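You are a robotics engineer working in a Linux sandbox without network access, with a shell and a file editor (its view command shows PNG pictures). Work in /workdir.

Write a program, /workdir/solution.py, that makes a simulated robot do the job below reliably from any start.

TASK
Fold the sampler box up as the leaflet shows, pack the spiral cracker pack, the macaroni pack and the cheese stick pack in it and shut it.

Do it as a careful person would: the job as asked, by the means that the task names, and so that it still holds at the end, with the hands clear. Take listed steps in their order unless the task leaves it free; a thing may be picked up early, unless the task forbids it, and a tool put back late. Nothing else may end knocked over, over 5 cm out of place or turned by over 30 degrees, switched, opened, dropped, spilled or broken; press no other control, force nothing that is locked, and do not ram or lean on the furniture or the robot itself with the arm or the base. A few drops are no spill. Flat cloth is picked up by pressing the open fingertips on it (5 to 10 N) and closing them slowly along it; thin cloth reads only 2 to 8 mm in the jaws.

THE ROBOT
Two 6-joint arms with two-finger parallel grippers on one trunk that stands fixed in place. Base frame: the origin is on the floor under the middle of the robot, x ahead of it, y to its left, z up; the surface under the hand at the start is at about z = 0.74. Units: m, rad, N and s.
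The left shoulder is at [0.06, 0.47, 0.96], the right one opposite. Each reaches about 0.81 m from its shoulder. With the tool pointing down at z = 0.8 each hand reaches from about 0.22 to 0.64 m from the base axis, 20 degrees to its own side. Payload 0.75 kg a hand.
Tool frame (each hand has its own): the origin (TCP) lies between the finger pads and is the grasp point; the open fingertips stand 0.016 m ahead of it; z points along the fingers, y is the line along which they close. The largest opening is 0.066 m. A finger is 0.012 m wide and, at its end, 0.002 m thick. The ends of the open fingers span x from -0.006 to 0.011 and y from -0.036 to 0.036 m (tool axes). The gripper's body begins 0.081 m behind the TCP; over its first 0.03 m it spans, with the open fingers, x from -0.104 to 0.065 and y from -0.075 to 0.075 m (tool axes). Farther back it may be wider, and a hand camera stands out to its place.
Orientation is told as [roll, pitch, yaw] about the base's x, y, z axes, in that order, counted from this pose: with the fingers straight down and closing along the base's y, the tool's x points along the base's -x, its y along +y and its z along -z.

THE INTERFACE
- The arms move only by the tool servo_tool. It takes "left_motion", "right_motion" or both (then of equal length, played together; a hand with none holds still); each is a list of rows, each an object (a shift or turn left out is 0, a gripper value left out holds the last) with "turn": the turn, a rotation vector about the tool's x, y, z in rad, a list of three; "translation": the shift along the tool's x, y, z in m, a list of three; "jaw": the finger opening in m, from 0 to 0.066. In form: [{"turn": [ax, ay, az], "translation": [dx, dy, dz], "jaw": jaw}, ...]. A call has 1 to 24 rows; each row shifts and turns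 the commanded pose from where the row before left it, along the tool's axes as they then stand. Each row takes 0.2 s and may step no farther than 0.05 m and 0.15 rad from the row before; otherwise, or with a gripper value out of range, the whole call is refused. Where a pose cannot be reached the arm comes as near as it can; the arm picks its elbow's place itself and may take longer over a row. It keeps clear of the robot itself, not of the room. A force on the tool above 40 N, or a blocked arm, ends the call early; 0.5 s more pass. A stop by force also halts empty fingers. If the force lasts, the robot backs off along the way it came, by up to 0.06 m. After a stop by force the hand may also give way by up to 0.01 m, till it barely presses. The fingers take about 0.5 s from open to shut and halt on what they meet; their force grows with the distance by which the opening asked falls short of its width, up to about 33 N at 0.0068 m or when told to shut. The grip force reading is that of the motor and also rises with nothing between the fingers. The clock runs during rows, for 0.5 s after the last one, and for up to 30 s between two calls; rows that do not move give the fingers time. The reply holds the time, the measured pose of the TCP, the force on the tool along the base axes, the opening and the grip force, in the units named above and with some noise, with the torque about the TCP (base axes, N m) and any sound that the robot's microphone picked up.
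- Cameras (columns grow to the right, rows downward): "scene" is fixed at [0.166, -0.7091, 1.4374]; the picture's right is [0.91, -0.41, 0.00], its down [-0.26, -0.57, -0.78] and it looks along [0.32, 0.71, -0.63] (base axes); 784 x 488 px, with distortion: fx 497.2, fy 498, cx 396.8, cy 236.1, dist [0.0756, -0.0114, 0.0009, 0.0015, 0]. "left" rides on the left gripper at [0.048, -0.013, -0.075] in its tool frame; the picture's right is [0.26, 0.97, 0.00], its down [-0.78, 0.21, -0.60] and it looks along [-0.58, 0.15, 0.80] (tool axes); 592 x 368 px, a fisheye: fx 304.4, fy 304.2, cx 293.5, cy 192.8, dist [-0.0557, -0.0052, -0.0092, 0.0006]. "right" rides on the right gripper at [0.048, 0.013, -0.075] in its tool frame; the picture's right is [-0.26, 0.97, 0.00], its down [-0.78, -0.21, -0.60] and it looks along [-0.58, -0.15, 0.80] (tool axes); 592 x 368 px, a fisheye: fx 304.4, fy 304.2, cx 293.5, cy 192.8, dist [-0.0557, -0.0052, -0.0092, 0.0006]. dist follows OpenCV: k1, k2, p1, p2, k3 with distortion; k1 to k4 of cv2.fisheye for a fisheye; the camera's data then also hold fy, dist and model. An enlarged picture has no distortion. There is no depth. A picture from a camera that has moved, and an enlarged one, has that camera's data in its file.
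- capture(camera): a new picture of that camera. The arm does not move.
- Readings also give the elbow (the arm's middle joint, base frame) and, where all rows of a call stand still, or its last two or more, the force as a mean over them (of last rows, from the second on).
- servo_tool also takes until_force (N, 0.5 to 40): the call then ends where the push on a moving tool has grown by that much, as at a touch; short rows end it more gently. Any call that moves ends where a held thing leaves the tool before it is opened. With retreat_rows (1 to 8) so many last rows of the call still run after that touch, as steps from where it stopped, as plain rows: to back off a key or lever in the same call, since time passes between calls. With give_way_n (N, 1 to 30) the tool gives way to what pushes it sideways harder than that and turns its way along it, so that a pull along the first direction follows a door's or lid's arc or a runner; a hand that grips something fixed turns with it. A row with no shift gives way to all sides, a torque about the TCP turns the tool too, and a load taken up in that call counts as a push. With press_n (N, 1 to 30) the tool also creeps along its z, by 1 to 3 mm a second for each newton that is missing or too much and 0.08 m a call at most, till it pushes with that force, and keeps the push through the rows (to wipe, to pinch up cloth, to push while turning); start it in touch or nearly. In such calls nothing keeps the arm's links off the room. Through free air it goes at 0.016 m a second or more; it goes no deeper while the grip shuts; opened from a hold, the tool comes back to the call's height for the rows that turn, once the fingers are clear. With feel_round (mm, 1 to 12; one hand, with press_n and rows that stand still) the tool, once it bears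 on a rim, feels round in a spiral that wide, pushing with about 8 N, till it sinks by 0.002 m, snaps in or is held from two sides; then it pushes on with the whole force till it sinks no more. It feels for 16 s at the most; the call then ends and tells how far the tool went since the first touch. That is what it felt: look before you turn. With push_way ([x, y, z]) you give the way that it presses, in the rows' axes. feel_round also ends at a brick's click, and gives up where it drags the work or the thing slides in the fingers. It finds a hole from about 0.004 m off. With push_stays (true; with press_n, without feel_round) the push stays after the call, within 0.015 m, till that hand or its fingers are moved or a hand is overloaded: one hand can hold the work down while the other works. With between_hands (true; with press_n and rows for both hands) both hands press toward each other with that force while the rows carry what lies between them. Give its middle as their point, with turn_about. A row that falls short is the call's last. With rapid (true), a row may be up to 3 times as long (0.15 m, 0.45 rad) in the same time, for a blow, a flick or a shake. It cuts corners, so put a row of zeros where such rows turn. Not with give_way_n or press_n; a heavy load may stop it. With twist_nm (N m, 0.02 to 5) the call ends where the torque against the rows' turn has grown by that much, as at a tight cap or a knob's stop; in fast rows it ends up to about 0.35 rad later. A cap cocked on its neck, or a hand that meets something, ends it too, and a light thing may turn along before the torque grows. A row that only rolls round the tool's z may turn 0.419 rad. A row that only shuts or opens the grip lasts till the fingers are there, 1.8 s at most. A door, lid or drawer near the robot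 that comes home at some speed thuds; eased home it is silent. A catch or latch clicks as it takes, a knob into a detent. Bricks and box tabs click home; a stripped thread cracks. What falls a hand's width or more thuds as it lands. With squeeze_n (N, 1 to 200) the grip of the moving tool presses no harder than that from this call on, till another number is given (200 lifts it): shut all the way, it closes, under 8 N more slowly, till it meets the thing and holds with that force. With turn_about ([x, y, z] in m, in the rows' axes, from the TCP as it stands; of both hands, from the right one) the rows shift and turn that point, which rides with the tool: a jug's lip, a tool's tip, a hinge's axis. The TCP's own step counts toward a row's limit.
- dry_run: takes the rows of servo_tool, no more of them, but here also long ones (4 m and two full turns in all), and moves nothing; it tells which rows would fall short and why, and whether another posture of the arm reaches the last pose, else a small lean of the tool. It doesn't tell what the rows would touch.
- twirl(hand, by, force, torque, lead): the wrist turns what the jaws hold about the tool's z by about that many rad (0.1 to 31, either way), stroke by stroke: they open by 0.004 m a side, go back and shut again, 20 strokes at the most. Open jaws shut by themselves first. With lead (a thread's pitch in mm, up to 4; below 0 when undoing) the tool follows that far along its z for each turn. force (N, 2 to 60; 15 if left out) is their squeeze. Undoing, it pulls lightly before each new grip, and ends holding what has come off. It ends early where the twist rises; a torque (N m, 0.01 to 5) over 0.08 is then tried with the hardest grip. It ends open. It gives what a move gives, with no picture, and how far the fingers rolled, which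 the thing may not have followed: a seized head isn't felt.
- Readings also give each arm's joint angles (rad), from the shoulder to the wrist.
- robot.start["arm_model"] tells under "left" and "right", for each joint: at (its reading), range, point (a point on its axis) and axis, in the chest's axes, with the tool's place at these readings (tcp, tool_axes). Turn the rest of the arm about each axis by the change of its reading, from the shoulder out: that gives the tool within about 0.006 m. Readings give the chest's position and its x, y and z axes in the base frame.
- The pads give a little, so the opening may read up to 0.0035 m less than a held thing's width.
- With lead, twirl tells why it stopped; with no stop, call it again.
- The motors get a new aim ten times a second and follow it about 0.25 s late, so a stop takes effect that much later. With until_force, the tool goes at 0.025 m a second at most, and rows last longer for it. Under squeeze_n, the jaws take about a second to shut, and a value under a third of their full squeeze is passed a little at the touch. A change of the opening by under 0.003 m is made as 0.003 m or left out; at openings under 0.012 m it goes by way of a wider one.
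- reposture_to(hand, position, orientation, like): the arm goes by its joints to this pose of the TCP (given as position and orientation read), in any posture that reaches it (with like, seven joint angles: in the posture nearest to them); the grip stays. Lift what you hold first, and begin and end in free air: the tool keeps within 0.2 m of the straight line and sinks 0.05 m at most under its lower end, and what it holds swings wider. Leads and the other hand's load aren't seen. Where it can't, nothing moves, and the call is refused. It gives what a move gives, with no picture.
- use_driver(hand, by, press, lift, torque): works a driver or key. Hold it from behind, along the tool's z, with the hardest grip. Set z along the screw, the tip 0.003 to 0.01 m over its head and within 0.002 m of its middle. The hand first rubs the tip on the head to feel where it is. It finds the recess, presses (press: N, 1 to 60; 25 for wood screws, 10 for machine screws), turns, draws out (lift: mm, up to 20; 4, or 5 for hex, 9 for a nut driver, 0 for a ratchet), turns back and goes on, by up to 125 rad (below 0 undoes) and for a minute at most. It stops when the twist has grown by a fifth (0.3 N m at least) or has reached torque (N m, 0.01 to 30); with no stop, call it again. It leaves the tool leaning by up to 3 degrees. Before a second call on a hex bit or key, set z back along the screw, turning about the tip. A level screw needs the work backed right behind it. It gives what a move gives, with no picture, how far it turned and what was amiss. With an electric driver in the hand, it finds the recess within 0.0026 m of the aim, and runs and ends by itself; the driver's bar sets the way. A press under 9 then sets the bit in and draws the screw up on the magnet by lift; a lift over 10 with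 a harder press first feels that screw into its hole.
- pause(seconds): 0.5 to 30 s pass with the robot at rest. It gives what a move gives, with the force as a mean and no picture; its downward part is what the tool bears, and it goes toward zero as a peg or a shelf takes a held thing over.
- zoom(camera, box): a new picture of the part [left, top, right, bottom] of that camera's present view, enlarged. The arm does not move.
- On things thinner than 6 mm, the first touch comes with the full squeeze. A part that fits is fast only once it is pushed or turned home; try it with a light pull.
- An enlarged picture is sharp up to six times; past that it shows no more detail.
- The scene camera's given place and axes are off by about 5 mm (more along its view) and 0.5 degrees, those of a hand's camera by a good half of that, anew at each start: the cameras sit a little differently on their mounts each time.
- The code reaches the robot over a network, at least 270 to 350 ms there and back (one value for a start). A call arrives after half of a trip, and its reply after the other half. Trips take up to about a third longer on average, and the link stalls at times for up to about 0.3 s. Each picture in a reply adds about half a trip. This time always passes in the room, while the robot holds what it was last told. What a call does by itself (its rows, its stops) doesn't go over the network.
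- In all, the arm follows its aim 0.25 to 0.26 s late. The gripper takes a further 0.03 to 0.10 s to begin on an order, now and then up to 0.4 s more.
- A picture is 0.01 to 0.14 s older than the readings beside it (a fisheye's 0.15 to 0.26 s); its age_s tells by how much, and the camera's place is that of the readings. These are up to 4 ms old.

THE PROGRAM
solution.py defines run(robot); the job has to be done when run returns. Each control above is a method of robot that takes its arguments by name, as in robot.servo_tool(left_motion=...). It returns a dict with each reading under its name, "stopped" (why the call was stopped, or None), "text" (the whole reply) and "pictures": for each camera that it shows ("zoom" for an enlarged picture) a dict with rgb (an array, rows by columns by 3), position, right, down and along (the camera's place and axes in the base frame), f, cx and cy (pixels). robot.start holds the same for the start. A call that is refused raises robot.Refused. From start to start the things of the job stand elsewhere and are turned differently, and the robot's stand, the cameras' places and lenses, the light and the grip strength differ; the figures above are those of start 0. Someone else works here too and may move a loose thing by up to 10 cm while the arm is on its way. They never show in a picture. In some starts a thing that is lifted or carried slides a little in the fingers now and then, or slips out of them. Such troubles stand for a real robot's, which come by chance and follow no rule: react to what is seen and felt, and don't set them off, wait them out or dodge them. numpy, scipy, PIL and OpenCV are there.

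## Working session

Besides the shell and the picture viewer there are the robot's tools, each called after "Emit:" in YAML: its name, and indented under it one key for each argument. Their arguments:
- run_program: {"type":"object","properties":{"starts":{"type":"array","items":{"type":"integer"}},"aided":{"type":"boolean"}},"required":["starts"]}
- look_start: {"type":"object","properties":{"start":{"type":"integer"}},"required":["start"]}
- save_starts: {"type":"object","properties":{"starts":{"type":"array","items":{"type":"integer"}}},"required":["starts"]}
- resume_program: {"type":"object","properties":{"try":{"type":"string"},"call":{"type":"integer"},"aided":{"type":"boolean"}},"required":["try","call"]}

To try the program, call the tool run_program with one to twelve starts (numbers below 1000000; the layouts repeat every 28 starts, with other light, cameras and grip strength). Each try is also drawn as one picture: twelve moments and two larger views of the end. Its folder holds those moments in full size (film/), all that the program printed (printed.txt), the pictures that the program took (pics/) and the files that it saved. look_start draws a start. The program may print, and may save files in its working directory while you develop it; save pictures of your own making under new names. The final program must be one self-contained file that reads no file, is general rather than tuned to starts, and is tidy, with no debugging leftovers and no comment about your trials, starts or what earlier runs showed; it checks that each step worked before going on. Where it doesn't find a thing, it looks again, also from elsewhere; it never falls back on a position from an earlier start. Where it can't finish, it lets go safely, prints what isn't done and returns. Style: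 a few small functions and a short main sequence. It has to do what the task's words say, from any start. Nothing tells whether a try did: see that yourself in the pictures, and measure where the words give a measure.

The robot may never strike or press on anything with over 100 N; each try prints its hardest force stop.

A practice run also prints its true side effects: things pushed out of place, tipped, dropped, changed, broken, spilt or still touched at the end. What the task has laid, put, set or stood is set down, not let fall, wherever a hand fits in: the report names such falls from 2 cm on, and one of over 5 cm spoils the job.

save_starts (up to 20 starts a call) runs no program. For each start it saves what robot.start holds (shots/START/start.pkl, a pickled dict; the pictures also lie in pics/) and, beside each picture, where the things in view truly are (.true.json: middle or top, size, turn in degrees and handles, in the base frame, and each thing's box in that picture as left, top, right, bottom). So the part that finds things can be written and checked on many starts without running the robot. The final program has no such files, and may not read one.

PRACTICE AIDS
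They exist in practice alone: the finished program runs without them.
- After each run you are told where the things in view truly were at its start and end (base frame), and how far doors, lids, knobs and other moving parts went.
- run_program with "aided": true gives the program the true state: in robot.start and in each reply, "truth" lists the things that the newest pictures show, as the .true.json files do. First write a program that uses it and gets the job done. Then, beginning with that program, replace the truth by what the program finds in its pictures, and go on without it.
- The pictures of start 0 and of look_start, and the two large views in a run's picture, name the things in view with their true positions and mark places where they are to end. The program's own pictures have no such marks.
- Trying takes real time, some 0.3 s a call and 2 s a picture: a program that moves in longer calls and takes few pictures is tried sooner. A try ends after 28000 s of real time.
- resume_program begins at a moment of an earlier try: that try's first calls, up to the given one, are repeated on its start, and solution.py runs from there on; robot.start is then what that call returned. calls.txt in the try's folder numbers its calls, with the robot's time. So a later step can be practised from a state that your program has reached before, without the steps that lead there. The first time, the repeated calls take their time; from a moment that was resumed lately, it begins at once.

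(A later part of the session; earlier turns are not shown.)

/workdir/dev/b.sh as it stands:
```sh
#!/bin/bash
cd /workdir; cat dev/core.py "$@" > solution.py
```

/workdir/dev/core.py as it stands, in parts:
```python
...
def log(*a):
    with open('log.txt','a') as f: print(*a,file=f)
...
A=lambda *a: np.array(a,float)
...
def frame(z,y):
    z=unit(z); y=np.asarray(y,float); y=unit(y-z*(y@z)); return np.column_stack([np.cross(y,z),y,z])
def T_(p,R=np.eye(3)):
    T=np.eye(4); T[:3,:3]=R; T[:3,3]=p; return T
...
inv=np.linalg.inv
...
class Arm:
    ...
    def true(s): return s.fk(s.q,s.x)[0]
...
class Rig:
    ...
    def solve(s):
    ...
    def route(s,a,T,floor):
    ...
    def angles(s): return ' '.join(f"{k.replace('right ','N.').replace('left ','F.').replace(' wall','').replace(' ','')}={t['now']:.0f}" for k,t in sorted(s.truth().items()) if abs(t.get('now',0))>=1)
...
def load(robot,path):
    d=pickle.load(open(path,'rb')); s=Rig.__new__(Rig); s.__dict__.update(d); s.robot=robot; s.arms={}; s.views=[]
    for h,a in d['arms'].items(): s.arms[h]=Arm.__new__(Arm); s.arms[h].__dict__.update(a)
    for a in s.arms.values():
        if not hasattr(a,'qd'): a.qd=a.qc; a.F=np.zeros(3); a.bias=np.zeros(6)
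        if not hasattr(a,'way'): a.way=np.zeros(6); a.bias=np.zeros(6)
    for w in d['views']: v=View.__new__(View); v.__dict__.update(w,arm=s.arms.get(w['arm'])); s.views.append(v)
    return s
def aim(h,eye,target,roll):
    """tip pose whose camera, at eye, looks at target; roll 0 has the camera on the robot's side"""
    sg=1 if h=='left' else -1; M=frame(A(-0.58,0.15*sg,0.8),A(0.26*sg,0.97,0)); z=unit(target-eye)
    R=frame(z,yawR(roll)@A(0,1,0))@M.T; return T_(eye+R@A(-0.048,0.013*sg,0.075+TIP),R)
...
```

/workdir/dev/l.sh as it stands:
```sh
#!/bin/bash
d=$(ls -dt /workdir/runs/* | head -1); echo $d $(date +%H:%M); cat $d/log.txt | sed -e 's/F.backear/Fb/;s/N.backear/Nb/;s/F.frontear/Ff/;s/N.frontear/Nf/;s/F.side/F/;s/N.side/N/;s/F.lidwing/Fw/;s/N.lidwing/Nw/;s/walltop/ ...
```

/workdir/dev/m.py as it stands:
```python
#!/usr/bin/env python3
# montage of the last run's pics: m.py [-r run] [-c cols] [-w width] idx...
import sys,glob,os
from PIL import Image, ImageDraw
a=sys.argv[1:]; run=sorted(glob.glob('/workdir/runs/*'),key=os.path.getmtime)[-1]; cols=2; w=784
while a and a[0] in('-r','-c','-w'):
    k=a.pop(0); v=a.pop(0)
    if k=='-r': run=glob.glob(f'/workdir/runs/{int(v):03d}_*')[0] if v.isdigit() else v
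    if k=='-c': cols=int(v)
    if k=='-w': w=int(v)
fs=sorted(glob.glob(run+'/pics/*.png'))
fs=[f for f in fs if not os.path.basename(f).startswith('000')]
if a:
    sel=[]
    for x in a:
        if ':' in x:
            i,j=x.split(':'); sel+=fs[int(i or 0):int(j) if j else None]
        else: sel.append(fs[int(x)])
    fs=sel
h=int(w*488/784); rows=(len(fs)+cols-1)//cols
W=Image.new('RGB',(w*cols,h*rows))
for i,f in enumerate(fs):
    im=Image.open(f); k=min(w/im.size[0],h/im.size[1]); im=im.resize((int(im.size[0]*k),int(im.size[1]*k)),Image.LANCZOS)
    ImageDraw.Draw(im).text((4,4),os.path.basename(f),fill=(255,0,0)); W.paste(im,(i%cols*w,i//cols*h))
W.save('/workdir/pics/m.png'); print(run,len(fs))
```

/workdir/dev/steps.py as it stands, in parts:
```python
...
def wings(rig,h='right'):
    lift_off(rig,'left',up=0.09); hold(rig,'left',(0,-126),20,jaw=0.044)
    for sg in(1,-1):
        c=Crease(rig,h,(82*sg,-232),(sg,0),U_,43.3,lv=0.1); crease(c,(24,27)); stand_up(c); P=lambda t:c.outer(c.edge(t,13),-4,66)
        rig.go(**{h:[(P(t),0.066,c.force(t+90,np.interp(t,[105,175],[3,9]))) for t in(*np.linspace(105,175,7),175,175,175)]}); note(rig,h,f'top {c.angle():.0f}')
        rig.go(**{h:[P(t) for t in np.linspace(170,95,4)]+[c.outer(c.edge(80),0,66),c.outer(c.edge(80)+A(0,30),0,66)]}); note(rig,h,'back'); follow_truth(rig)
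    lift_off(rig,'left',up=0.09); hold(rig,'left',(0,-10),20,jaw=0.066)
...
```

Emit:
resume_program:
  try: "runs/049_start13"
  call: 305
  aided: true

```text
start 13: the program ran to its end; ended at 864 s after 78 calls; force stops 0; side effects: none; picture: runs/054_start13/film.png
truly, at the start (base frame, m): sampler box middle [0.411, 0.001, 0.741], turned -179.0 degrees; spiral cracker pack middle [0.624, 0.186, 0.754], turned 34.0 degrees; sampler box inside top [0.411, -0.001, 0.743], turned -179.0 degrees; macaroni pack middle [0.476, 0.299, 0.754], turned 73.0 degrees; cheese stick pack middle [0.37, -0.385, 0.754], turned -119.0 degrees; sampler box right back ear middle [0.301, -0.107, 0.741], turned to 0.0 degrees (shut 90.0, open 0.0); sampler box back wall middle [0.413, -0.106, 0.741], turned to -0.0 degrees (shut 90.0, open 0.0); sampler box right side middle [0.299, -0.001, 0.741], turned to 0.0 degrees (shut 90.0, open 0.0); sampler box right lid wing middle [0.312, -0.213, 0.741], turned to 0.0 degrees (shut 90.0, open 0.0); sampler box lid middle [0.414, -0.208, 0.741], turned to 0.0 degrees (shut 90.0, open 0.0); sampler box right front ear middle [0.298, 0.107, 0.741], turned to -0.0 degrees (shut 90.0, open 0.0); sampler box inner wall middle [0.409, 0.166, 0.741], turned to -0.0 degrees (shut 90.0, open 0.0); sampler box wall top middle [0.409, 0.137, 0.741], turned to -0.0 degrees (shut 90.0, open 0.0); sampler box front wall middle [0.41, 0.108, 0.741], turned to -0.0 degrees (shut 90.0, open 0.0); sampler box left back ear middle [0.525, -0.104, 0.741], turned to 0.0 degrees (shut 90.0, open 0.0); sampler box leaflet middle [0.641, -0.124, 0.89], turned -90.0 degrees
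truly, at the end (base frame, m): sampler box middle [0.4, 0.042, 0.741], turned 179.0 degrees; sampler box inside top [0.4, 0.04, 0.743], turned 179.0 degrees; sampler box wall top middle [0.402, 0.12, 0.793], turned to 88.4 degrees (shut 90.0, open 0.0); sampler box front wall middle [0.402, 0.124, 0.767], turned to 89.4 degrees (shut 90.0, open 0.0); sampler box inner wall middle [0.402, 0.117, 0.768], turned to 90.9 degrees (shut 90.0, open 0.0); sampler box lid flap middle [0.402, 0.112, 0.765], turned to 84.9 degrees (shut 90.0, open 0.0); sampler box lid middle [0.4, 0.035, 0.789], turned to 94.8 degrees (shut 90.0, open 0.0); sampler box right lid wing middle [0.318, 0.039, 0.769], turned to 89.0 degrees (shut 90.0, open 0.0); sampler box left side middle [0.487, 0.04, 0.767], turned to 89.9 degrees (shut 90.0, open 0.0); sampler box right side middle [0.313, 0.044, 0.767], turned to 89.7 degrees (shut 90.0, open 0.0); sampler box back wall middle [0.398, -0.041, 0.767], turned to 87.7 degrees (shut 90.0, open 0.0); sampler box left back ear middle [0.456, -0.038, 0.767], turned to 89.5 degrees (shut 90.0, open 0.0); sampler box right back ear middle [0.34, -0.035, 0.767], turned to 89.6 degrees (shut 90.0, open 0.0); sampler box leaflet middle [0.641, -0.125, 0.89], turned -90.0 degrees
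truly, parts that move: sampler box right back ear turns from 90 (shut) to 0 (open) degrees: 0 at the start, 0 to 94.2 on the way, 89.6 at the end; sampler box back wall turns from 90 (shut) to 0 (open) degrees: -0 at the start, -0 to 90.6 on the way, 87.7 at the end; sampler box right side turns from 90 (shut) to 0 (open) degrees: 0 at the start, 0 to 89.7 on the way, 89.7 at the end; sampler box right lid wing turns from 90 (shut) to 0 (open) degrees: 0 at the start, 0 to 92.6 on the way, 89 at the end; sampler box lid turns from 90 (shut) to 0 (open) degrees: 0 at the start, -0.9 to 94.8 on the way, 94.8 at the end; sampler box right front ear turns from 90 (shut) to 0 (open) degrees: -0 at the start, -0 to 90.7 on the way, 89.6 at the end; sampler box inner wall turns from 90 (shut) to 0 (open) degrees: -0 at the start, -0 to 90.9 on the way, 90.9 at the end; sampler box wall top turns from 90 (shut) to 0 (open) degrees: -0 at the start, -0 to 88.7 on the way, 88.4 at the end
```

```bash
cd /workdir; dev/l.sh 200 | sed 's/, \[0.038, 0.105, 0.028\]//g' | grep -v "grip\|over"; python3 dev/m.py -w 600
```

```text
/workdir/runs/054_start13 20:21
321 down w=0.0372 g=15.6 [20.4 -11.4 18. ] [57.6 -11.3 18.2] [0 -1 5] back=4 Fw=93 Nw=93 ([0.398, 0.051], 179.0) 
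322 set w=0.045 g=0.1 [21.1 -10.5 80.1] [64.7 -10.7 91.4] [-1 0 -3] back=4 Fw=93 Nw=93 ([0.399, 0.052], 179.0) 
 {'spir': ([0.455, 0.044, 0.757], -1.0), 'maca': ([0.476, 0.299, 0.754], 73.0), 'chee': ([0.37, -0.385, 0.754], -119.0)}
336 down w=0.0372 g=12.6 [-54.2 -12.9 17.1] [-17. -13. 17.1] [1 -1 1] back=4 Fw=93 Nw=93 ([0.399, 0.052], 179.0) 
337 set w=0.0463 g=0.1 [-61.1 -11.5 94.8] [-16.4 -10.9 82.8] [7 -8 -1] back=4 Fw=93 Nw=93 ([0.399, 0.052], 179.0) 
 {'spir': ([0.455, 0.044, 0.757], -1.0), 'maca': ([0.35, 0.041, 0.757], -1.0), 'chee': ([0.37, -0.385, 0.754], -119.0)}
352 down w=0.0372 g=12.6 [17.3 -11.2 25.5] [-19.9 -11.3 25.5] [1 0 1] back=4 Fw=93 Nw=93 ([0.399, 0.052], 179.0) 
353 set w=0.0424 g=0.0 [20.3 -11.9 94.9] [-22.1 -12.1 95.1] [0 0 -4] back=4 Fw=93 Nw=93 ([0.399, 0.052], 179.0) 
 {'spir': ([0.455, 0.044, 0.757], -1.0), 'maca': ([0.35, 0.041, 0.757], -1.0), 'chee': ([0.398, 0.037, 0.757], 179.0)}
SAVED packed at call 355
359 hold w=0.0434 g=0.1 [21. 75.5 55.9] [-22.4 75.5 55.9] [0 1 15] back=4 ([0.399, 0.052], 179.0) 
361 astride w=0.0354 g=0.1 [-96.9 -205.4 42.6] [-61.5 -205.6 43.1] [1 1 2] flap=56 Nw=92 ([0.399, 0.052], 179.0) 
363 up w=0.0026 g=8.3 [-84. -92.6 132.1] [-81.4 -92.6 132.1] [-4 -8 -1] lid=3 flap=56 Nw=90 ([0.399, 0.052], 179.0) 
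365 off w=0.0237 g=0.0 [-96. -134.1 151.6] [-72.3 -134.2 151.9] [-2 -4 0] Nw=89 ([0.399, 0.052], 179.0) 
368 behind w=0.0 g=0.0 [7.6 -247.2 51. ] [7.6 -247.2 51. ] [-3 -1 3] Fw=93 flap=56 Nw=89 ([0.399, 0.054], 179.0) 
369 lid 50 w=0.0 g=0.1 [3.1 6.4 143.3] [3.1 6.4 143.3] [-3 -6 2] Fw=93 lid=42 flap=56 Nw=89 ([0.399, 0.054], 179.0) 
374 lid 72 w=0.0 g=0.5 [-1. 29.3 90.9] [-1. 29.3 90.9] [-2 -2 0] Fw=93 lid=70 flap=56 Nw=89 ([0.399, 0.053], 179.0) 
SAVED lid72 at call 374
375 horn w=0.0434 g=0.2 [22.7 67.4 64.8] [-20.7 67.3 65. ] [-4 7 1] Fw=93 lid=69 flap=100 Nw=89 ([0.4, 0.05], 179.0) 
376 lid 74 w=0.0432 g=0.0 [22.8 71.3 56.8] [-20.4 71.2 56.9] [6 -2 -6] Fw=93 lid=68 flap=103 Nw=89 ([0.401, 0.049], 179.0) 
377 lid 82 w=0.0434 g=0.0 [19.4 69.1 60.8] [-24. 69.2 60.7] [4 -4 -4] Fw=93 lid=83 flap=93 Nw=89 ([0.401, 0.042], 178.0) 
378 alone w=0.0 g=0.0 [4.4 33.9 75.2] [4.4 33.9 75.2] [-4 -8 3] Fw=93 lid=83 flap=93 Nw=89 ([0.401, 0.042], 178.0) 
379 press w=0.0 g=0.3 [1. 33.5 49.5] [1. 33.5 49.5] [0 -1 6] Fw=93 lid=95 flap=85 Nw=89 ([0.4, 0.042], 179.0) 
380 held w=0.0 g=0.3 [0.9 33.7 49.7] [0.9 33.7 49.7] [1 0 8] Fw=93 lid=95 flap=85 Nw=89 ([0.4, 0.042], 179.0) 
381 off w=0.0 g=0.1 [0.7 32.2 162.6] [0.7 32.2 162.6] [0 0 -4] Fw=93 lid=95 flap=85 Nw=89 ([0.4, 0.042], 179.0) 
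382 later w=0.0 g=0.1 [1.4 33.1 168.1] [1.4 33.1 168.1] [1 1 -3] Fw=93 lid=95 flap=85 Nw=89 ([0.4, 0.042], 179.0) 
/workdir/runs/054_start13 2
```

View /workdir/pics/m.png

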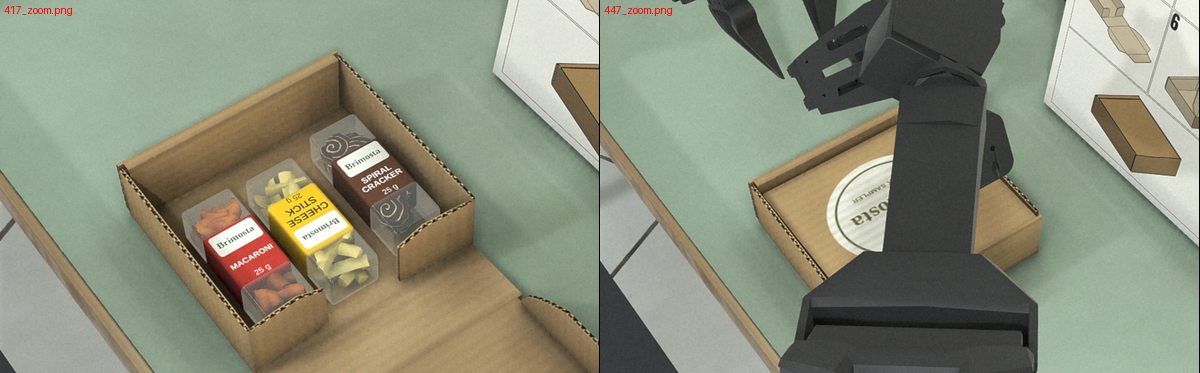

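```bash
cd /workdir
cp dev/steps.py dev/steps_054.py; cat dev/t12.py; python3 - <<'E'
import pickle,json,glob,numpy as np
np.set_printoptions(precision=3,suppress=True,linewidth=200)
for n in range(28):
    st=pickle.load(open(f'shots/{n}/start.pkl','rb')); T={}
    for f in glob.glob(f'shots/{n}/pics/*.true.json'):
        d=json.load(open(f))
        for t in (d if isinstance(d,list) else d.get('things',[])): T[t['name']]=t
    g=lambda k:'%5.2f %5.2f %4d'%(*T[k]['centre'][:2],T[k]['yaw']) if k in T else '      -         '
    print(n,'cam',np.round(st['pictures']['scene']['position'],2),'| box',g('sampler box'),'| leaf',g('sampler box leaflet')[:11],'|',g('spiral cracker pack'),'|',g('macaroni pack'),'|',g('cheese stick pack'),[k for k in T if 'sampler' not in k and 'pack' not in k],np.round(st['chest position'],2)[2])
E
```

```text
import json,glob,numpy as np
for s in range(28):
    T={}
    for f in glob.glob(f'/workdir/shots/{s}/pics/*.true.json')+glob.glob(f'/workdir/shots/{s}/*.true.json'):
        d=json.load(open(f)); d=d if isinstance(d,list) else d.get('things',d)
        for t in d: T[t['name']]=t
    if s==0: print({k:v for k,v in T['macaroni pack'].items()})
    b=T.get('sampler box'); l=T.get('sampler box leaflet'); line=f"{s:2d} box {b['centre'][0]:.2f} {b['centre'][1]:5.2f} {((b['yaw']+360)%360)-180:4.0f} leaf {l['centre'][0]:.2f} {l['centre'][1]:5.2f}" if b and l else f'{s:2d} ?'
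    for n,sy in(('spiral cracker pack',.47),('macaroni pack',.47),('cheese stick pack',-.47)):
        t=T.get(n)
        if t: c=t['centre']; az=np.degrees(np.arctan2(c[1]-sy,c[0]-.06)); line+=f" | {c[0]:.2f} {c[1]:5.2f} r{np.hypot(c[0]-.06,c[1]-sy):.2f} y{t['yaw']:4.0f} rel{(t['yaw']+90-az+90)%180-90:4.0f}"
        else: line+=' | -'
    print(line)
0 cam [ 0.17 -0.71  1.44] | box  0.50  0.01  178 | leaf  0.69 -0.10 |  0.64  0.35   -7 |  0.50  0.33   33 |  0.51 -0.41  -83 [] 0.96
1 cam [ 0.24 -0.5   1.66] | box  0.48  0.13  164 | leaf       -     |  0.59  0.44  -41 |  0.68  0.30   14 |  0.41 -0.35  105 [] 0.96
2 cam [-0.26  0.78  2.23] | box  0.42  0.11  174 | leaf       -     |  0.52  0.36   42 |  0.35  0.38   84 |  0.42 -0.41   28 [] 0.96
3 cam [-0.21 -1.07  2.15] | box  0.46  0.01  175 | leaf       -     |  0.48  0.27  117 |  0.61  0.24   41 |  0.57 -0.49  -37 [] 0.96
4 cam [ 0.2  -0.49  1.65] | box  0.45  0.18 -164 | leaf       -     |  0.67  0.35  -43 |  0.41  0.47 -105 |  0.50 -0.32  153 [] 0.96
5 cam [ 0.23 -0.58  1.49] | box  0.45  0.14  174 | leaf       -     |  0.49  0.55   75 |  0.52  0.40 -160 |  0.52 -0.26   -4 [] 0.96
6 cam [-0.18  0.57  1.38] | box  0.39  0.04  160 | leaf       -     |  0.58  0.27  -46 |  0.48  0.38  177 |  0.40 -0.48  118 [] 0.96
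7 cam [-0.14 -0.67  1.85] | box  0.34  0.08 -167 | leaf  0.58 -0.04 |  0.47  0.29   16 |  0.36  0.37  -54 |  0.38 -0.35   70 [] 0.96
8 cam [-0.22 -0.52  1.46] | box  0.35  0.09  167 | leaf       -     |  0.52  0.35  -19 |  0.40  0.36   22 |  0.45 -0.38 -127 [] 0.96
9 cam [0.23 0.76 1.41] | box  0.39  0.10  165 | leaf       -     |  0.55  0.38  -70 |  0.38  0.39  -83 |  0.48 -0.41   74 [] 0.96
10 cam [ 0.05 -0.67  1.38] | box  0.43  0.09 -167 | leaf       -     |  0.62  0.34 -168 |  0.44  0.38 -162 |  0.38 -0.33  163 [] 0.96
11 cam [-0.6  -0.86  1.9 ] | box  0.33  0.14  166 | leaf       -     |  0.49  0.38 -154 |  0.35  0.50  -29 |  0.32 -0.26 -139 [] 0.96
12 cam [-0.18  0.88  2.26] | box  0.40  0.15 -177 | leaf       -     |  0.58  0.42  -36 |  0.41  0.44  -98 |  0.52 -0.33    9 [] 0.96
13 cam [ 0.08 -0.52  1.61] | box  0.41  0.00 -179 | leaf  0.64 -0.12 |  0.62  0.19   34 |  0.48  0.30   73 |  0.37 -0.39 -119 [] 0.96
14 cam [-0.23 -1.04  2.05] | box  0.43  0.01  179 | leaf  0.69 -0.11 |  0.59  0.23   -2 |  0.43  0.33  -68 |  0.54 -0.37 -123 [] 0.96
15 cam [-0.35 -1.29  1.8 ] | box  0.47  0.01  163 | leaf       -     |  0.63  0.31  145 |  0.41  0.26  -73 |  0.50 -0.45  -21 [] 0.96
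16 cam [-0.34 -1.29  1.83] | box  0.35 -0.03  180 | leaf  0.59 -0.10 |  0.52  0.25   56 |  0.37  0.30   24 |  0.55 -0.40 -146 [] 0.96
17 cam [-0.1   1.41  1.78] | box  0.46  0.10  167 | leaf       -     |  0.60  0.35  152 |  0.38  0.44   17 |  0.40 -0.30   68 [] 0.96
18 cam [-0.11 -0.97  1.54] | box  0.47  0.08  156 | leaf       -     |  0.58  0.35  163 |  0.47  0.43  101 |  0.56 -0.40   91 [] 0.96
19 cam [0.2  0.74 1.42] | box  0.45  0.06  170 | leaf       -     |  0.65  0.25  125 |  0.48  0.41  103 |  0.43 -0.39   75 [] 0.96
20 cam [ 0.11 -0.72  1.44] | box  0.49  0.06  162 | leaf       -     |  0.64  0.33  -15 |  0.46  0.36  -73 |  0.55 -0.43  154 [] 0.96
21 cam [-0.14  0.51  1.37] | box  0.39 -0.08  171 | leaf       -     |  0.45  0.16   73 |  0.33  0.27  -89 |  0.47 -0.45  -67 [] 0.96
22 cam [-0.08  0.73  1.92] | box  0.45  0.15 -165 | leaf       -     |  0.45  0.47  180 |  0.59  0.38  -94 |  0.36 -0.30  180 [] 0.96
23 cam [-0.21 -0.78  2.28] | box  0.41  0.10  174 | leaf  0.64  0.01 |  0.60  0.33 -178 |  0.38  0.48  169 |  0.34 -0.35  160 [] 0.96
24 cam [-0.11  0.57  1.96] | box  0.35  0.02  146 | leaf       -     |  0.55  0.27  -86 |  0.39  0.38   78 |  0.29 -0.41    4 [] 0.96
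25 cam [0.03 0.37 1.62] | box  0.40 -0.02  144 | leaf       -     |  0.48  0.33  -79 |  0.34  0.20  148 |  0.39 -0.39 -139 [] 0.96
26 cam [0.08 0.83 1.21] | box  0.40  0.06 -175 | leaf       -     |  0.61  0.32  -70 |  0.51  0.37  180 |  0.41 -0.40  -97 [] 0.96
27 cam [0.24 0.64 1.38] | box  0.48 -0.01 -178 | leaf       -     |  0.45  0.25  140 |  0.69  0.20  102 |  0.57 -0.39  -72 [] 0.96
```

```bash
mkdir -p /workdir/src; cd /workdir/src; cat > 1_model.py <<'E'
"""Fold the sampler box up as its leaflet shows, pack the three snack packs in it and shut it.

Poses are 4x4 matrices in metres; a hand's pose is that of its fingertips.  Points on the box and jaw openings
are in millimetres and crease angles in degrees.  In the box's frame u runs across it, away from the robot,
v toward its front wall and z up.

Card springs back to about 0.6 of the angle it was held at, so every wall is bent well past upright.  The lid has
no catch: its flap is left springy and holds it shut from inside the front wall.
"""
import cv2
import numpy as np
from numpy import radians
from numpy.linalg import inv, norm
from scipy.spatial.transform import Rotation

TABLE = 0.74
TIP = 0.016
U, V, Z = np.eye(3)
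DOWN = np.diag([-1.0, 1.0, -1.0])


class Trouble(Exception):
    """A step did not come out as it should."""


def require(condition, trouble):
    if not condition:
        raise Trouble(trouble)


# ---------------------------------------------------------------------------------------------- geometry

def vec(*values):
    return np.array(values, float)


def unit(v):
    return v / norm(v)


def polar(degrees):
    return vec(np.cos(radians(degrees)), np.sin(radians(degrees)))


def rotation(turn):
    return cv2.Rodrigues(np.asarray(turn, float))[0]


def spin(degrees):
    return rotation(Z * radians(degrees))


def lean(u=0, v=0):
    """The fingers' direction when the wrist leans by these angles toward +u and +v."""
    return unit(vec(-np.tan(radians(u)), -np.tan(radians(v)), -1))


def axes(z, y):
    y = unit(y - z * (y @ z))
    return np.column_stack([np.cross(y, z), y, z])


def rigid(position, R=np.eye(3)):
    T = np.eye(4)
    T[:3, :3], T[:3, 3] = R, position
    return T


def about(point, turn):
    R = rotation(turn)
    return rigid(point - R @ point, R)


def apply(T, points):
    return np.asarray(points) @ T[:3, :3].T + T[:3, 3]


def gap(T, S):
    """The shift and turn that lead from pose S to pose T."""
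    return np.r_[T[:3, 3] - S[:3, 3], Rotation.from_matrix(T[:3, :3] @ S[:3, :3].T).as_rotvec()]


def nudge(T, step):
    return rigid(T[:3, 3] + step[:3], rotation(step[3:]) @ T[:3, :3])


def moved(T, z, along=vec(0, 0, 0)):
    """Pose T raised by z and shifted by along, in millimetres."""
    return rigid(T[:3, 3] + (along + z * Z) / 1000, T[:3, :3])


def lying(place, height=0.0):
    """The pose of a thing that lies on the table at place = (x, y, yaw in radians)."""
    return rigid(vec(place[0], place[1], TABLE + height), rotation(Z * place[2]))


def grid(*ranges):
    return np.stack(np.meshgrid(*ranges, indexing='ij'), -1).astype(float)


# ---------------------------------------------------------------------------------------------- the things

def mirrored(outline):
    return [(-u, v) for u, v in outline[::-1]]


def symmetric(half):
    return half + mirrored(half)


SIDE = [(86.5, -78.4), (138, -78.4), (138, 78.4), (86.5, 78.4)]
FRONT_EAR = [(89.5, 78.4), (136.1, 78.4), (136.1, 117.3), (126, 138), (89.5, 138)]
BACK_EAR = [(89.5, -137), (126, -137), (136.1, -117), (136.1, -78.4), (89.5, -78.4)]
WING = [(82.6, -279.3), (125.3, -262.8), (125.3, -186.3), (119, -173.3), (112, -161.2), (103, -149.8),
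        (91, -140.6), (82.6, -139.5)]
INNER = [(83.3, 139.5), (80.4, 188.4), (64, 188.4), (63, 191.4), (31, 191.4), (30, 188.4)]
PANELS = {  # parent, a point on the crease, the crease's axis, counter-clockwise outline on the flat blank
    'base': (None, (0, 0), (1, 0), symmetric([(86.5, -81.5), (86.5, 81.5)])),
    'far side': ('base', (86.5, 0), (0, -1), SIDE),
    'near side': ('base', (-86.5, 0), (0, 1), mirrored(SIDE)),
    'far front ear': ('far side', (0, 78.4), (1, 0), FRONT_EAR),
    'near front ear': ('near side', (0, 78.4), (1, 0), mirrored(FRONT_EAR)),
    'far back ear': ('far side', (0, -78.4), (-1, 0), BACK_EAR),
    'near back ear': ('near side', (0, -78.4), (-1, 0), mirrored(BACK_EAR)),
    'front wall': ('base', (0, 81.5), (1, 0), symmetric([(86.5, 81.5), (86.5, 132.5)])),
    'wall top': ('front wall', (0, 132.5), (1, 0), symmetric([(83.3, 132.5), (83.3, 139.5)])),
    'inner wall': ('wall top', (0, 139.5), (1, 0), symmetric(INNER)),
    'back wall': ('base', (0, -81.5), (-1, 0), symmetric([(86.5, -132.5), (86.5, -81.5)])),
    'lid': ('back wall', (0, -132.5), (-1, 0), symmetric([(82.6, -286), (82.6, -132.5)])),
    'far wing': ('lid', (82, 0), (0, -1), WING),
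    'near wing': ('lid', (-82, 0), (0, 1), mirrored(WING)),
    'flap': ('lid', (0, -285.6), (-1, 0), symmetric([(65.5, -328.5), (77.4, -286)])),
}
OUTWARD = {'far': 1, 'near': -1}
PACK = vec(38, 105, 28)
PACK_POINTS = grid(np.linspace(-19, 19, 3), np.linspace(-52, 52, 7), [0, 28]).reshape(-1, 3) / 1000


def chain(name):
    """A panel and the panels that it hangs on."""
    return [name] + chain(PANELS[name][0]) if name else []


def folded(name, angles):
    """The transform that takes a panel's points from the flat blank to the folded box."""
    parent, point, axis, _ = PANELS[name]
    if parent is None:
        return np.eye(4)
    return folded(parent, angles) @ about(vec(*point, 1.5), vec(*axis, 0) * radians(angles.get(name, 0)))


def panel_point(name, angles, *point):
    return apply(folded(name, angles), vec(*point))


def rim(outline, spacing=5):
    """Points all round an outline with their outward normals, and which of them lie clear of its corners."""
    points, normals, clear = [], [], []
    for a, b in zip(np.array(outline), np.roll(outline, -1, 0)):
        length, (tu, tv) = norm(b - a), unit(b - a)
        for d in np.linspace(0, length, int(length / spacing) + 1, endpoint=False):
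            points.append((a[0] + tu * d, a[1] + tv * d, 0))
            normals.append((tv, -tu, 0))
            clear.append(3 < d < length - 3)
    return np.array(points), np.array(normals), np.array(clear)


RIMS = {name: rim(panel[3]) for name, panel in PANELS.items()}


def panel_pose(place, angles, name):
    """The transform from a panel's points on the flat blank (mm) to the room (m)."""
    return lying(place) @ np.diag([0.001, 0.001, 0.001, 1]) @ folded(name, angles)


def box_points(place, angles):
    """Points spread over all panels."""
    spread = []
    for name, (points, _, _) in RIMS.items():
        middle = points.mean(0)
        rings = [middle + (points[::every] - middle) * size for size, every in ((1, 2), (0.7, 4), (0.35, 8))]
        spread.append(apply(panel_pose(place, angles, name), np.vstack(rings) + 3 * Z))
    return np.vstack(spread)


E
cat > 2_robot.py <<'E'
# ---------------------------------------------------------------------------------------------- the robot

STIFFNESS = vec(90, 165, 185, 60, 135, 28)
STICTION = vec(4.2, 10.8, 8.7, 4, 3, 5) / 1000
JOINTS = [0, 1, 3, 4, 5, 6]
HAND_BODY = [((-22, -75, -125), (22, 75, -91)), ((20, -30, -112), (66, 30, -80)),
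             ((-108, -25, -160), (0, 25, -107)), ((-32, -30, -230), (32, 30, -125))]
HELD_PACK = ((-60, -22, -20), (60, 22, 22))
BLOCK_POINTS = grid([0, 0.5, 1], np.linspace(0, 1, 5), [0, 1]).reshape(-1, 3)


class Arm:
    """One arm: its kinematics, corrected by calibration, and its moves."""

    def __init__(self, rig, name, start):
        model, chest = start['arm_model'][name], np.array(start['chest position'])
        self.rig, self.name, self.side = rig, name, 1 if name == 'left' else -1
        self.zero = np.array(model['at'])[JOINTS]
        self.limits = np.array(model['range'])[JOINTS]
        self.points = np.array(model['point'])[JOINTS] + chest
        self.axes = np.array([unit(np.array(model['axis'][j])) for j in JOINTS])
        self.tool = rigid(model['tcp'] + chest, Rotation.from_matrix(np.transpose(model['tool_axes'])).as_matrix())
        self.errors = np.zeros(18)  # joint offsets, the pose of the arm's foot, the pose of its camera
        self.holds, self.loaded = None, False
        self.read(start)
        self.restart()

    @property
    def other(self):
        return self.rig.right if self.side > 0 else self.rig.left

    def read(self, reply):
        value = lambda key: reply[f'{self.name}_{key}']
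        self.q = np.array(value('joint angles'))[JOINTS]
        self.reading = rigid(value('position'), Rotation.from_euler('xyz', value('orientation')).as_matrix() @ DOWN)
        self.force = np.array(reply.get(f'{self.name}_mean force', value('ft_force')))
        self.width, self.grip = 1000 * value('gripper_width'), value('grasp_force')

    def restart(self):
        """Take the present readings as the commanded state."""
        self.command, self.sent, self.aim = self.reading, self.q, self.q
        self.push, self.bias, self.heading = np.zeros(3), np.zeros(6), np.zeros(6)

    def forward(self, q, errors=None):
        """The TCP's pose and the joints' axes and points: as read, or with errors as they truly are."""
        R, t, joint_axes, joint_points = np.eye(3), np.zeros(3), [], []
        if errors is not None:
            q, R = q + errors[:6], rotation(errors[9:12])
            t = self.points[1] - R @ self.points[1] + errors[6:9]
        for axis, point, angle in zip(self.axes, self.points, q - self.zero):
            joint_axes.append(R @ axis)
            joint_points.append(R @ point + t)
            turn = rotation(axis * angle)
            t, R = t + R @ (point - turn @ point), R @ turn
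        return rigid(t, R) @ self.tool, np.array(joint_axes), np.array(joint_points)

    def tip(self, q=None):
        return self.forward(self.q if q is None else q, self.errors)[0] @ rigid(TIP * Z)

    def inverse(self, T, q):
        """Joint angles near q for the fingertip pose T, and by how much they miss it."""
        T = T @ rigid(-TIP * Z)
        for _ in range(40):
            S, joint_axes, joint_points = self.forward(q, self.errors)
            miss = np.r_[T[:3, 3] - S[:3, 3], 0.2 * cv2.Rodrigues(T[:3, :3] @ S[:3, :3].T)[0].ravel()]
            if norm(miss) < 5e-5:
                break
            J = np.c_[np.cross(joint_axes, S[:3, 3] - joint_points), 0.2 * joint_axes].T
            step = J.T @ np.linalg.solve(J @ J.T + 2e-5 * np.eye(6), miss)
            q = np.clip(q + step * min(1, 0.4 / np.abs(step).max()), *(self.limits + (0.04, -0.04)).T)
        return q, norm(miss)

    def posture(self, T):
        """Joint angles for T with the wrist unflipped, or None."""
        if norm(apply(T, -0.2 * Z) - self.points[1]) < 0.66:
            for roll in (0, -2, 2):
                q, miss = self.inverse(T, vec(0.7, 0.6, 1.4, 0, 0.9, roll))
                if miss < 0.001 and q[4] > 0:
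                    return q
        return None

    def at_ease(self, T, room=0.012, jaw=66, things=None):
        """Joint angles for T if it lies well within reach and has that much room, or None."""
        q = self.posture(T)
        if q is None or q[2] < 0.45 or q[4] < 0.3 or abs(q[3]) > 1.5 or abs(q[5]) > 2.8:
            return None
        return q if self.clearance(q, jaw, things) > room else None

    def blocks(self, jaw):
        """Low and high corners of blocks that enclose the hand, in the fingertips' frame."""
        blocks = HAND_BODY + [HELD_PACK] * self.loaded
        for depth in (10, 30, 50, 70, 90):
            x, y = min(5 + 0.27 * depth, 25), jaw / 2 + min(2 + 0.4 * depth, 26)
            blocks.append(((-x, -y, -depth), (x, y, min(0, 20 - depth))))
        return np.array(blocks) / 1000

    def body(self, q, jaw):
        """Points on the hand, points along the forearm, and a function for the hand's distance from points."""
        T, _, joints = self.forward(q, self.errors)
        T = T @ rigid(TIP * Z)
        low, high = self.blocks(jaw).transpose(1, 0, 2)

        def distance(points):
            local = apply(inv(T), points)[:, None]
            return norm(np.maximum(0, np.maximum(low - local, local - high)), axis=2).min()

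        hand = apply(T, (low[:, None] + BLOCK_POINTS * (high - low)[:, None]).reshape(-1, 3))
        return hand, np.linspace(joints[2], joints[4], 8), distance

    def clearance(self, q, jaw=66, things=None):
        """The arm's distance from the room, the robot's stand, the other arm and, if given, the table and things."""
        hand, forearm, distance = self.body(q, jaw)
        other_hand, other_forearm, other_distance = self.other.body(self.other.q, self.other.width)
        gaps = [self.rig.room(hand).min(), self.rig.room(forearm).min() - 0.04,
                np.maximum(hand[:, 0] - 0.185, hand[:, 2] - 0.84).min(),
                distance(other_hand) - 0.008, other_distance(hand) - 0.008,
                distance(other_forearm) - 0.043, other_distance(forearm) - 0.043,
                norm(forearm[:, None] - other_forearm, axis=2).min() - 0.078]
        if things is not None:
            gaps += [distance(things), hand[:, 2].min() - TABLE - 0.02]
        return min(gaps)

    def between(self, start, end):
        """Joint rows from start to end, each short enough for one row of servo_tool."""
        count = 1
        while True:
            rows = np.linspace(start, end, count + 1)
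            poses = [self.forward(q)[0] for q in rows]
            steps = np.array([gap(a, b) for a, b in zip(poses, poses[1:])])
            excess = max(norm(steps[:, :3], axis=1).max() / 0.032, norm(steps[:, 3:], axis=1).max() / 0.115,
                         np.abs(end - start).max() / count / 0.2)
            if excess <= 1:
                return list(rows[1:])
            count = max(count + 1, int(count * excess))

    def plan(self, way, step=28):
        """Joint rows along straight lines through way points: a pose, (pose, jaw) or (pose, jaw, force).

        The force, a vector or a number for straight down, is made by aiming the soft joints beyond the pose.
        """
        q, S, push, rows = self.aim, self.tip(self.aim), self.push, []
        for point in way:
            T, jaw, force = (point, None, 0) if isinstance(point, np.ndarray) else (*point, 0)[:3]
            force, leg = -force * Z if np.isscalar(force) else force, gap(T, S)
            count = int(np.ceil(max(1, norm(leg[:3]) * 1000 / step, norm(leg[3:]) / 0.11, norm(force - push) / 10)))
            for share in np.arange(1, count + 1) / count:
                pose = nudge(S, leg * share)
                q, miss = self.inverse(pose, q)
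                require(miss < 0.005, f'a pose is out of the {self.name} arm\'s reach')
                _, joint_axes, joint_points = self.forward(q, self.errors)
                torques = np.cross(joint_axes, pose[:3, 3] - joint_points) @ (push + (force - push) * share)
                rows.append((q + self.bias + torques / STIFFNESS, jaw))
            S, push = T, force
        self.aim, self.push = q, push
        return rows

    def row(self, q, jaw):
        """The servo_tool row to q, overshot by each joint's friction."""
        self.heading = np.clip(self.heading + (q - self.sent) / 0.002, -1, 1)
        T = self.forward(q + STICTION * self.heading)[0]
        step = gap(inv(self.command) @ T, np.eye(4)).tolist()
        self.command, self.sent = T, q
        return {'translation': step[:3], 'turn': step[3:], **({} if jaw is None else {'jaw': float(jaw) / 1000})}

    def go(self, way, step=28, **options):
        self.rig.play({self: self.plan(way, step)}, **options)

    def travel(self, T, jaw=None):
        """Move through free air to T, by the lowest of a few routes that keeps clear of everything."""
        end, things = self.posture(T), self.rig.things()
        require(end is not None, f'a pose is out of the {self.name} arm\'s reach')
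        room = lambda q: self.clearance(q, max(self.width, jaw or 0), things)
        need, up = min(0.018, room(self.aim) - 0.002, room(end) - 0.002), vec(0, -0.35, 0.2, 0, 0.15, 0)
        routes = []
        for via in ([], [(self.aim + end) / 2 + 0.6 * up], *([self.aim + k * up, end + k * up] for k in (0.6, 1.3, 2))):
            corners = [self.aim, *via, end]
            rows = sum((self.between(a, b) for a, b in zip(corners, corners[1:])), [])
            routes.append((min(map(room, rows)), rows))
            if routes[-1][0] >= need:
                break
        rows = max(routes, key=lambda route: route[0])[1]
        self.aim, self.push = end, np.zeros(3)
        self.rig.play({self: [(q + self.bias, jaw) for q in rows + rows[-1:]]})

    def settle(self, within=1.2):
        """Correct the command till the readings agree with the aim."""
        for _ in range(3):
            miss = gap(self.tip(self.aim), self.tip())
            if norm(miss[:3]) * 1000 < within and norm(miss[3:]) < 0.015:
                break
            change = 0.8 * np.clip(self.aim - self.q, -0.04, 0.04)
            self.bias = self.bias + change
            self.rig.play({self: [(self.sent + change, None)]})


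class Rig:
    """The robot and what it knows of the table, the box and the packs."""

    def __init__(self, robot):
        self.robot, self.heard = robot, ''
        self.left, self.right = self.arms = [Arm(self, name, robot.start) for name in ('left', 'right')]
        self.colours = {}  # the table's colour in each camera
        self.edge = self.ends = self.leaflet = None  # the table's near edge and ends; the leaflet's foot and ends
        self.place, self.angles, self.disturbed = None, dict.fromkeys(PANELS, 0.0), set()
        self.packs = {}

    @property
    def box(self):
        return lying(self.place)

    def pose(self, point, z, y, jaw=0):
        """The hand pose in the box's frame that has the finger on the +y side at point."""
        R = axes(z, y)
        return self.box @ rigid((vec(*point) - R[:, 1] * jaw / 2) / 1000, R)

    def things(self):
        return np.vstack([box_points(self.place, self.angles)] + [apply(T, PACK_POINTS) for T in self.packs.values()])

    def room(self, points):
        """How far points lie from the leaflet and from the wall behind the table."""
        x, y, z = points.T
        foot, right, left = self.leaflet
        sheet = np.maximum(foot - 0.005 + 0.25 * np.minimum(z - TABLE, 0.35) - x, np.maximum(y - left, right - y))
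        return np.minimum(sheet, self.edge + 0.435 - x)

    def take(self, reply):
        self.heard = reply['text']
        for arm in self.arms:
            arm.read(reply)
        return reply

    def pause(self, seconds):
        self.take(self.robot.pause(seconds=seconds))

    def play(self, plans, **options):
        """Send each arm's joint rows, together."""
        rows = {}
        for arm, plan in plans.items():
            starts = [arm.sent] + [q for q, _ in plan]
            rows[arm] = [(p, jaw) for start, (q, jaw) in zip(starts, plan) for p in arm.between(start, q)]
        count = max(map(len, rows.values()))
        rows = {arm: plan + plan[-1:] * (count - len(plan)) for arm, plan in rows.items()}
        for first in range(0, count, 24):
            motion = {f'{arm.name}_motion': [arm.row(*r) for r in plan[first:first + 24]] for arm, plan in rows.items()}
            stopped = self.take(self.robot.servo_tool(**motion, **options))['stopped']
            if stopped and 'left the tool' in stopped:
                done = first + int(stopped.split('row ')[1].split()[0]) - 1
                for arm in self.arms:
                    arm.command, arm.sent = arm.reading, arm.q
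                rest = {arm: [(arm.aim + arm.bias, None)] for arm in self.arms}
                rest[self.left if self.left.holds is not None else self.right] = None
                return self.play({arm: plan[done:] for arm, plan in rows.items()}, **options)
            if stopped or 'short' in self.heard:
                for arm in self.arms if stopped else rows:
                    arm.restart()
                raise Trouble(stopped or 'an arm fell short of its pose')


E
grep -h "TEXT" ../runs/0[3-5]*/log.txt | cut -c1-330 | sed 's/[0-9]\+/N/g' | sort | uniq -c | sort -rn | head -12
```

```text
      3 TEXT ['stopped in row N (right hand): the force on the tool passed its limit at N N (the readings are from after the stop); the commanded pose is now the measured one']
      3 TEXT ['stopped in row N (left hand): the force on the tool passed its limit at N N (the readings are from after the stop); the commanded pose is now the measured one']
      2 TEXT ['heard: click, click']
      1 TEXT ['stopped in row N (left hand): the held thing left the tool; the commanded pose is now the measured one']
```

```bash
cd /workdir; grep -l "left the tool" runs/0*/log.txt; grep -h -B2 -A5 "left the tool" runs/0*/log.txt | cut -c1-210 | head -24; grep -h -B1 -A3 "passed its limit" runs/0[2-5]*/log.txt | grep "|" | cut -c1-200 | head -12; grep -h "short" runs/0*/log.txt runs/0*/printed.txt | cut -c1-300 | sort -u | head -4
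```

```text
runs/017_start13/log.txt
runs/038_start13/log.txt
TEXT ['stopped in row 2 (left hand): the force on the tool passed its limit at 42 N (the readings are from after the stop); the commanded pose is now the measured one']
57 over32 w=0.0491 g=12.5 t=115 | l [-103.7   45.8   18.1] c[0 0 0] F[ 5 -3  4] | F.backear=1 N.side=38 ([0.418, -0.002, 0.742], -177.0) 
TEXT ['stopped in row 8 (left hand): the held thing left the tool; the commanded pose is now the measured one']
58 off w=0.0369 g=0.0 t=118 | l [-93.4  51.8  42.5] c[0 0 0] F[1 0 0] | N.side=22 ([0.43, -0.002, 0.741], -179.0) 
SAVED s1 at call 58
59 wait t=129 | N.side=22 ([0.43, -0.002, 0.741], -179.0) 
--
202 lean w=0.0559 g=0.1 [ 1.6 55.1 70.8] [  1.6 105.8  47.3] [-5  6  3] front=90 inner=58 F.backear=90 F.frontear=90 F.side=86 N.backear=90 N.frontear=90 N.side=88 walltop=10 ([0.395, 0.05], 180.0) 
203 over w=0.0416 g=0.9 [ 3.5 44.8 42. ] [ 3.3 83.3 26. ] [-4  4  5] front=90 inner=104 F.backear=90 F.frontear=90 F.side=86 N.backear=90 N.frontear=90 N.side=88 walltop=14 ([0.395, 0.05], 180.0) 
TEXT ['stopped in row 6 (left hand): the held thing left the tool; the commanded pose is now the measured one']
205 down w=0.02 g=2.8 [ 4.3 63.  24.7] [ 4.2 83.  22.9] [1 0 0] front=90 inner=123 F.backear=90 F.frontear=90 F.side=87 N.backear=90 N.frontear=90 N.side=88 walltop=36 ([0.395, 0.05], 180.0) 
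206 squeeze w=0.0081 g=31.1 [ 3.8 74.6 20.6] [ 3.7 82.7 20.7] [-4  5  7] front=91 inner=122 F.backear=90 F.frontear=90 F.side=88 N.backear=90 N.frontear=90 N.side=89 walltop=57 ([0.395, 0.051], 180.0) 
208 press w=0.0081 g=31.1 [ 3.7 74.2 20.4] [ 3.7 82.3 20.4] [ 2 -1 31] front=90 inner=120 F.backear=90 F.frontear=90 F.side=88 N.backear=90 N.frontear=90 N.side=89 walltop=59 ([0.395, 0.051], 180.0) 
209 off w=0.0299 g=0.1 [ 3.2 66.  97.6] [ 2.8 95.9 97.7] [-1  0 -3] front=52 inner=71 F.backear=90 F.frontear=88 N.backear=90 N.frontear=90 walltop=30 ([0.395, 0.058], 179.0) 
SAVED front at call 209
68 back t=134 | l [-70.9  46.2  32.7] c[-5 -1  5] F[ 3 -4 -3] | N.backear=-13 N.frontear=-13 N.side=78 ([0.4, 0.051, 0.741], 180.0) 
69 top180 t=137 | l [-24.4  46.1  22.9] c[0 0 0] F[-1  2  6] | N.backear=-40 N.frontear=-40 N.side=149 ([0.4, 0.05, 0.741], 180.0) 
70 back t=138 | l [-71.6  44.8  33.6] c[-4  0  4] F[ 3 -4 -2] | N.backear=-17 N.frontear=-17 N.side=82 ([0.4, 0.05, 0.741], 180.0) 
71 hard t=141 | l [-22.8  56.4   2.6] c[ -2  -1 -15] F[-12  14  25] | N.backear=-17 N.frontear=-17 N.side=82 ([0.43, 0.045, 0.741], 171.0) 
90 open w=0.0658 g=0.1 t=171 | l [108.1  50.7  22.4] c[ 1 -4  8] F[ 1  0 -3] | F.side=19 ([0.396, 0.052, 0.742], -179.0) 
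91 beside t=173 | l [113.5  52.6  19.7] c[0 0 0] F[ 7 -6 -4] | F.side=19 N.backear=1 ([0.394, 0.053, 0.741], -178.0) 
92 top t=177 | l [15.1 45.9 20. ] c[-1  0 -2] F[ 5 -5 -2] | F.side=19 N.backear=1 ([0.394, 0.053, 0.741], -178.0) 
93 held t=185 | l [13.7 45.8 20.5] c[ 1  0 -2] F[ 5 -4 -3] | F.side=19 N.backear=1 ([0.394, 0.053, 0.741], -178.0) 
87 x t=160 | l [-119.6   35.    18.7] c[0 0 0] F[ 2 -7  6] | F.side=10 N.backear=1 N.frontear=1 ([0.405, 0.048, 0.741], 180.0) 
TEXT ["left hand out of reach, approached as far as the arm can: row 1 (row 1: the arm would meet the robot's body; short by 0.007 m and 0.0 rad)"]
TEXT ["left hand out of reach, approached as far as the arm can: row 1 (row 1: the arm would meet the robot's body; short by 0.009 m and 0.0 rad)"]
TEXT ["left hand out of reach, approached as far as the arm can: row 1 (row 1: the arm would meet the robot's body; short by 0.01 m and 0.0 rad)"]
TEXT ["left hand out of reach, approached as far as the arm can: row 1 (row 1: the arm would meet the robot's body; short by 0.01 m and 0.017 rad)"]
```

```bash
cd /workdir; cat > dev/e2.py <<'E'
def run(robot):
    rig=load(robot,'/workdir/runs/049_start13/wings.pkl')
    f=lambda r:log(r['stopped'],'L',r['left_position'],r.get('left_mean force',r['left_ft_force']),'R',r['right_position'])
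    f(robot.pause(seconds=1)); rig.travel(jaw=0,right=T_(A(0.3,-0.45,0.79),DOWN)); f(robot.pause(seconds=1))
    f(robot.servo_tool(right_motion=[{'translation':[0,0,0.02]}]*5,until_force=12)); f(robot.pause(seconds=2))
    f(robot.servo_tool(right_motion=[{'translation':[0,0,0.012]}]*16)); f(robot.pause(seconds=2))
E
dev/b.sh dev/e2.py
```

```text
(no output)
```

Emit:
resume_program:
  try: "runs/049_start13"
  call: 305
  aided: true

```text
start 13: the program ran to its end; ended at 693 s after 7 calls; force stops 1, the hardest at 52 N; side effects: sampler is still touched; picture: runs/055_start13/film.png
truly, at the start (base frame, m): sampler box middle [0.411, 0.001, 0.741], turned -179.0 degrees; spiral cracker pack middle [0.624, 0.186, 0.754], turned 34.0 degrees; sampler box inside top [0.411, -0.001, 0.743], turned -179.0 degrees; macaroni pack middle [0.476, 0.299, 0.754], turned 73.0 degrees; cheese stick pack middle [0.37, -0.385, 0.754], turned -119.0 degrees; sampler box right back ear middle [0.301, -0.107, 0.741], turned to 0.0 degrees (shut 90.0, open 0.0); sampler box back wall middle [0.413, -0.106, 0.741], turned to -0.0 degrees (shut 90.0, open 0.0); sampler box right side middle [0.299, -0.001, 0.741], turned to 0.0 degrees (shut 90.0, open 0.0); sampler box right lid wing middle [0.312, -0.213, 0.741], turned to 0.0 degrees (shut 90.0, open 0.0); sampler box lid middle [0.414, -0.208, 0.741], turned to 0.0 degrees (shut 90.0, open 0.0); sampler box right front ear middle [0.298, 0.107, 0.741], turned to -0.0 degrees (shut 90.0, open 0.0); sampler box inner wall middle [0.409, 0.166, 0.741], turned to -0.0 degrees (shut 90.0, open 0.0); sampler box wall top middle [0.409, 0.137, 0.741], turned to -0.0 degrees (shut 90.0, open 0.0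); sampler box front wall middle [0.41, 0.108, 0.741], turned to -0.0 degrees (shut 90.0, open 0.0); sampler box left back ear middle [0.525, -0.104, 0.741], turned to 0.0 degrees (shut 90.0, open 0.0); sampler box leaflet middle [0.641, -0.124, 0.89], turned -90.0 degrees
truly, at the end (base frame, m): sampler box middle [0.398, 0.05, 0.741], turned 179.0 degrees; spiral cracker pack middle [0.624, 0.186, 0.754], turned 34.0 degrees; sampler box inside top [0.398, 0.049, 0.743], turned 179.0 degrees; macaroni pack middle [0.476, 0.299, 0.754], turned 73.0 degrees; cheese stick pack middle [0.37, -0.385, 0.754], turned -119.0 degrees; sampler box inner wall middle [0.399, 0.125, 0.768], turned to 90.5 degrees (shut 90.0, open 0.0); sampler box front wall middle [0.399, 0.132, 0.767], turned to 89.4 degrees (shut 90.0, open 0.0); sampler box left side middle [0.485, 0.05, 0.767], turned to 89.9 degrees (shut 90.0, open 0.0); sampler box wall top middle [0.399, 0.129, 0.793], turned to 88.7 degrees (shut 90.0, open 0.0); sampler box right side middle [0.311, 0.051, 0.767], turned to 89.1 degrees (shut 90.0, open 0.0); sampler box left back ear middle [0.455, -0.027, 0.767], turned to 92.9 degrees (shut 90.0, open 0.0); sampler box right back ear middle [0.339, -0.025, 0.767], turned to 94.2 degrees (shut 90.0, open 0.0); sampler box back wall middle [0.397, -0.057, 0.743], turned to 4.1 degrees (shut 90.0, open 0.0); sampler box lid middle [0.396, -0.159, 0.75], turned to -0.7 degrees (shut 90.0, open 0.0); sampler box lid flap middle [0.395, -0.245, 0.772], turned to 56.1 degrees (shut 90.0, open 0.0); sampler box left lid wing middle [0.477, -0.162, 0.77], turned to 93.3 degrees (shut 90.0, open 0.0)
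truly, parts that move: sampler box right back ear turns from 90 (shut) to 0 (open) degrees: 0 at the start, 0 to 94.2 on the way, 94.2 at the end; sampler box back wall turns from 90 (shut) to 0 (open) degrees: -0 at the start, -0 to 4.1 on the way, 4.1 at the end; sampler box right side turns from 90 (shut) to 0 (open) degrees: 0 at the start, 0 to 89.2 on the way, 89.1 at the end; sampler box right lid wing turns from 90 (shut) to 0 (open) degrees: 0 at the start, 0 to 92.6 on the way, 92.6 at the end; sampler box lid turns from 90 (shut) to 0 (open) degrees: 0 at the start, -0.7 to 0 on the way, -0.7 at the end; sampler box right front ear turns from 90 (shut) to 0 (open) degrees: -0 at the start, -0 to -0 on the way, -0 at the end; sampler box inner wall turns from 90 (shut) to 0 (open) degrees: -0 at the start, -0 to 90.5 on the way, 90.5 at the end; sampler box wall top turns from 90 (shut) to 0 (open) degrees: -0 at the start, -0 to 88.7 on the way, 88.7 at the end
```

```bash
cd /workdir; dev/l.sh 300
```

```text
/workdir/runs/055_start13 20:31
None L [0.4012, 0.0466, 0.7606] [2.15, -0.85, 26.35] R [0.3346, -0.1748, 0.8314]
None L [0.4012, 0.0467, 0.7607] [1.86, -1.22, 25.84] R [0.3069, -0.4455, 0.8101]
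stopped in row 4 (right hand): the force on the tool changed by as much as was asked; the commanded pose now lies on the row's line, as far along as the tool got L [0.4011, 0.0465, 0.7615] [-1.5, 2.7, 4.7] R [0.3108, -0.4462, 0.7561]
None L [0.4012, 0.0464, 0.7617] [-1.44, 1.43, 1.89] R [0.3107, -0.4462, 0.7561]
stopped in row 3 (right hand): the force on the tool passed its limit at 52 N (the readings are from after the stop); the commanded pose is now the measured one L [0.4012, 0.0466, 0.7616] [-1.3, 1.3, 2.2] R [0.3107, -0.4462, 0.7561]
None L [0.4013, 0.0465, 0.7618] [-0.87, 1.23, 1.17] R [0.31, -0.4463, 0.7564]
```

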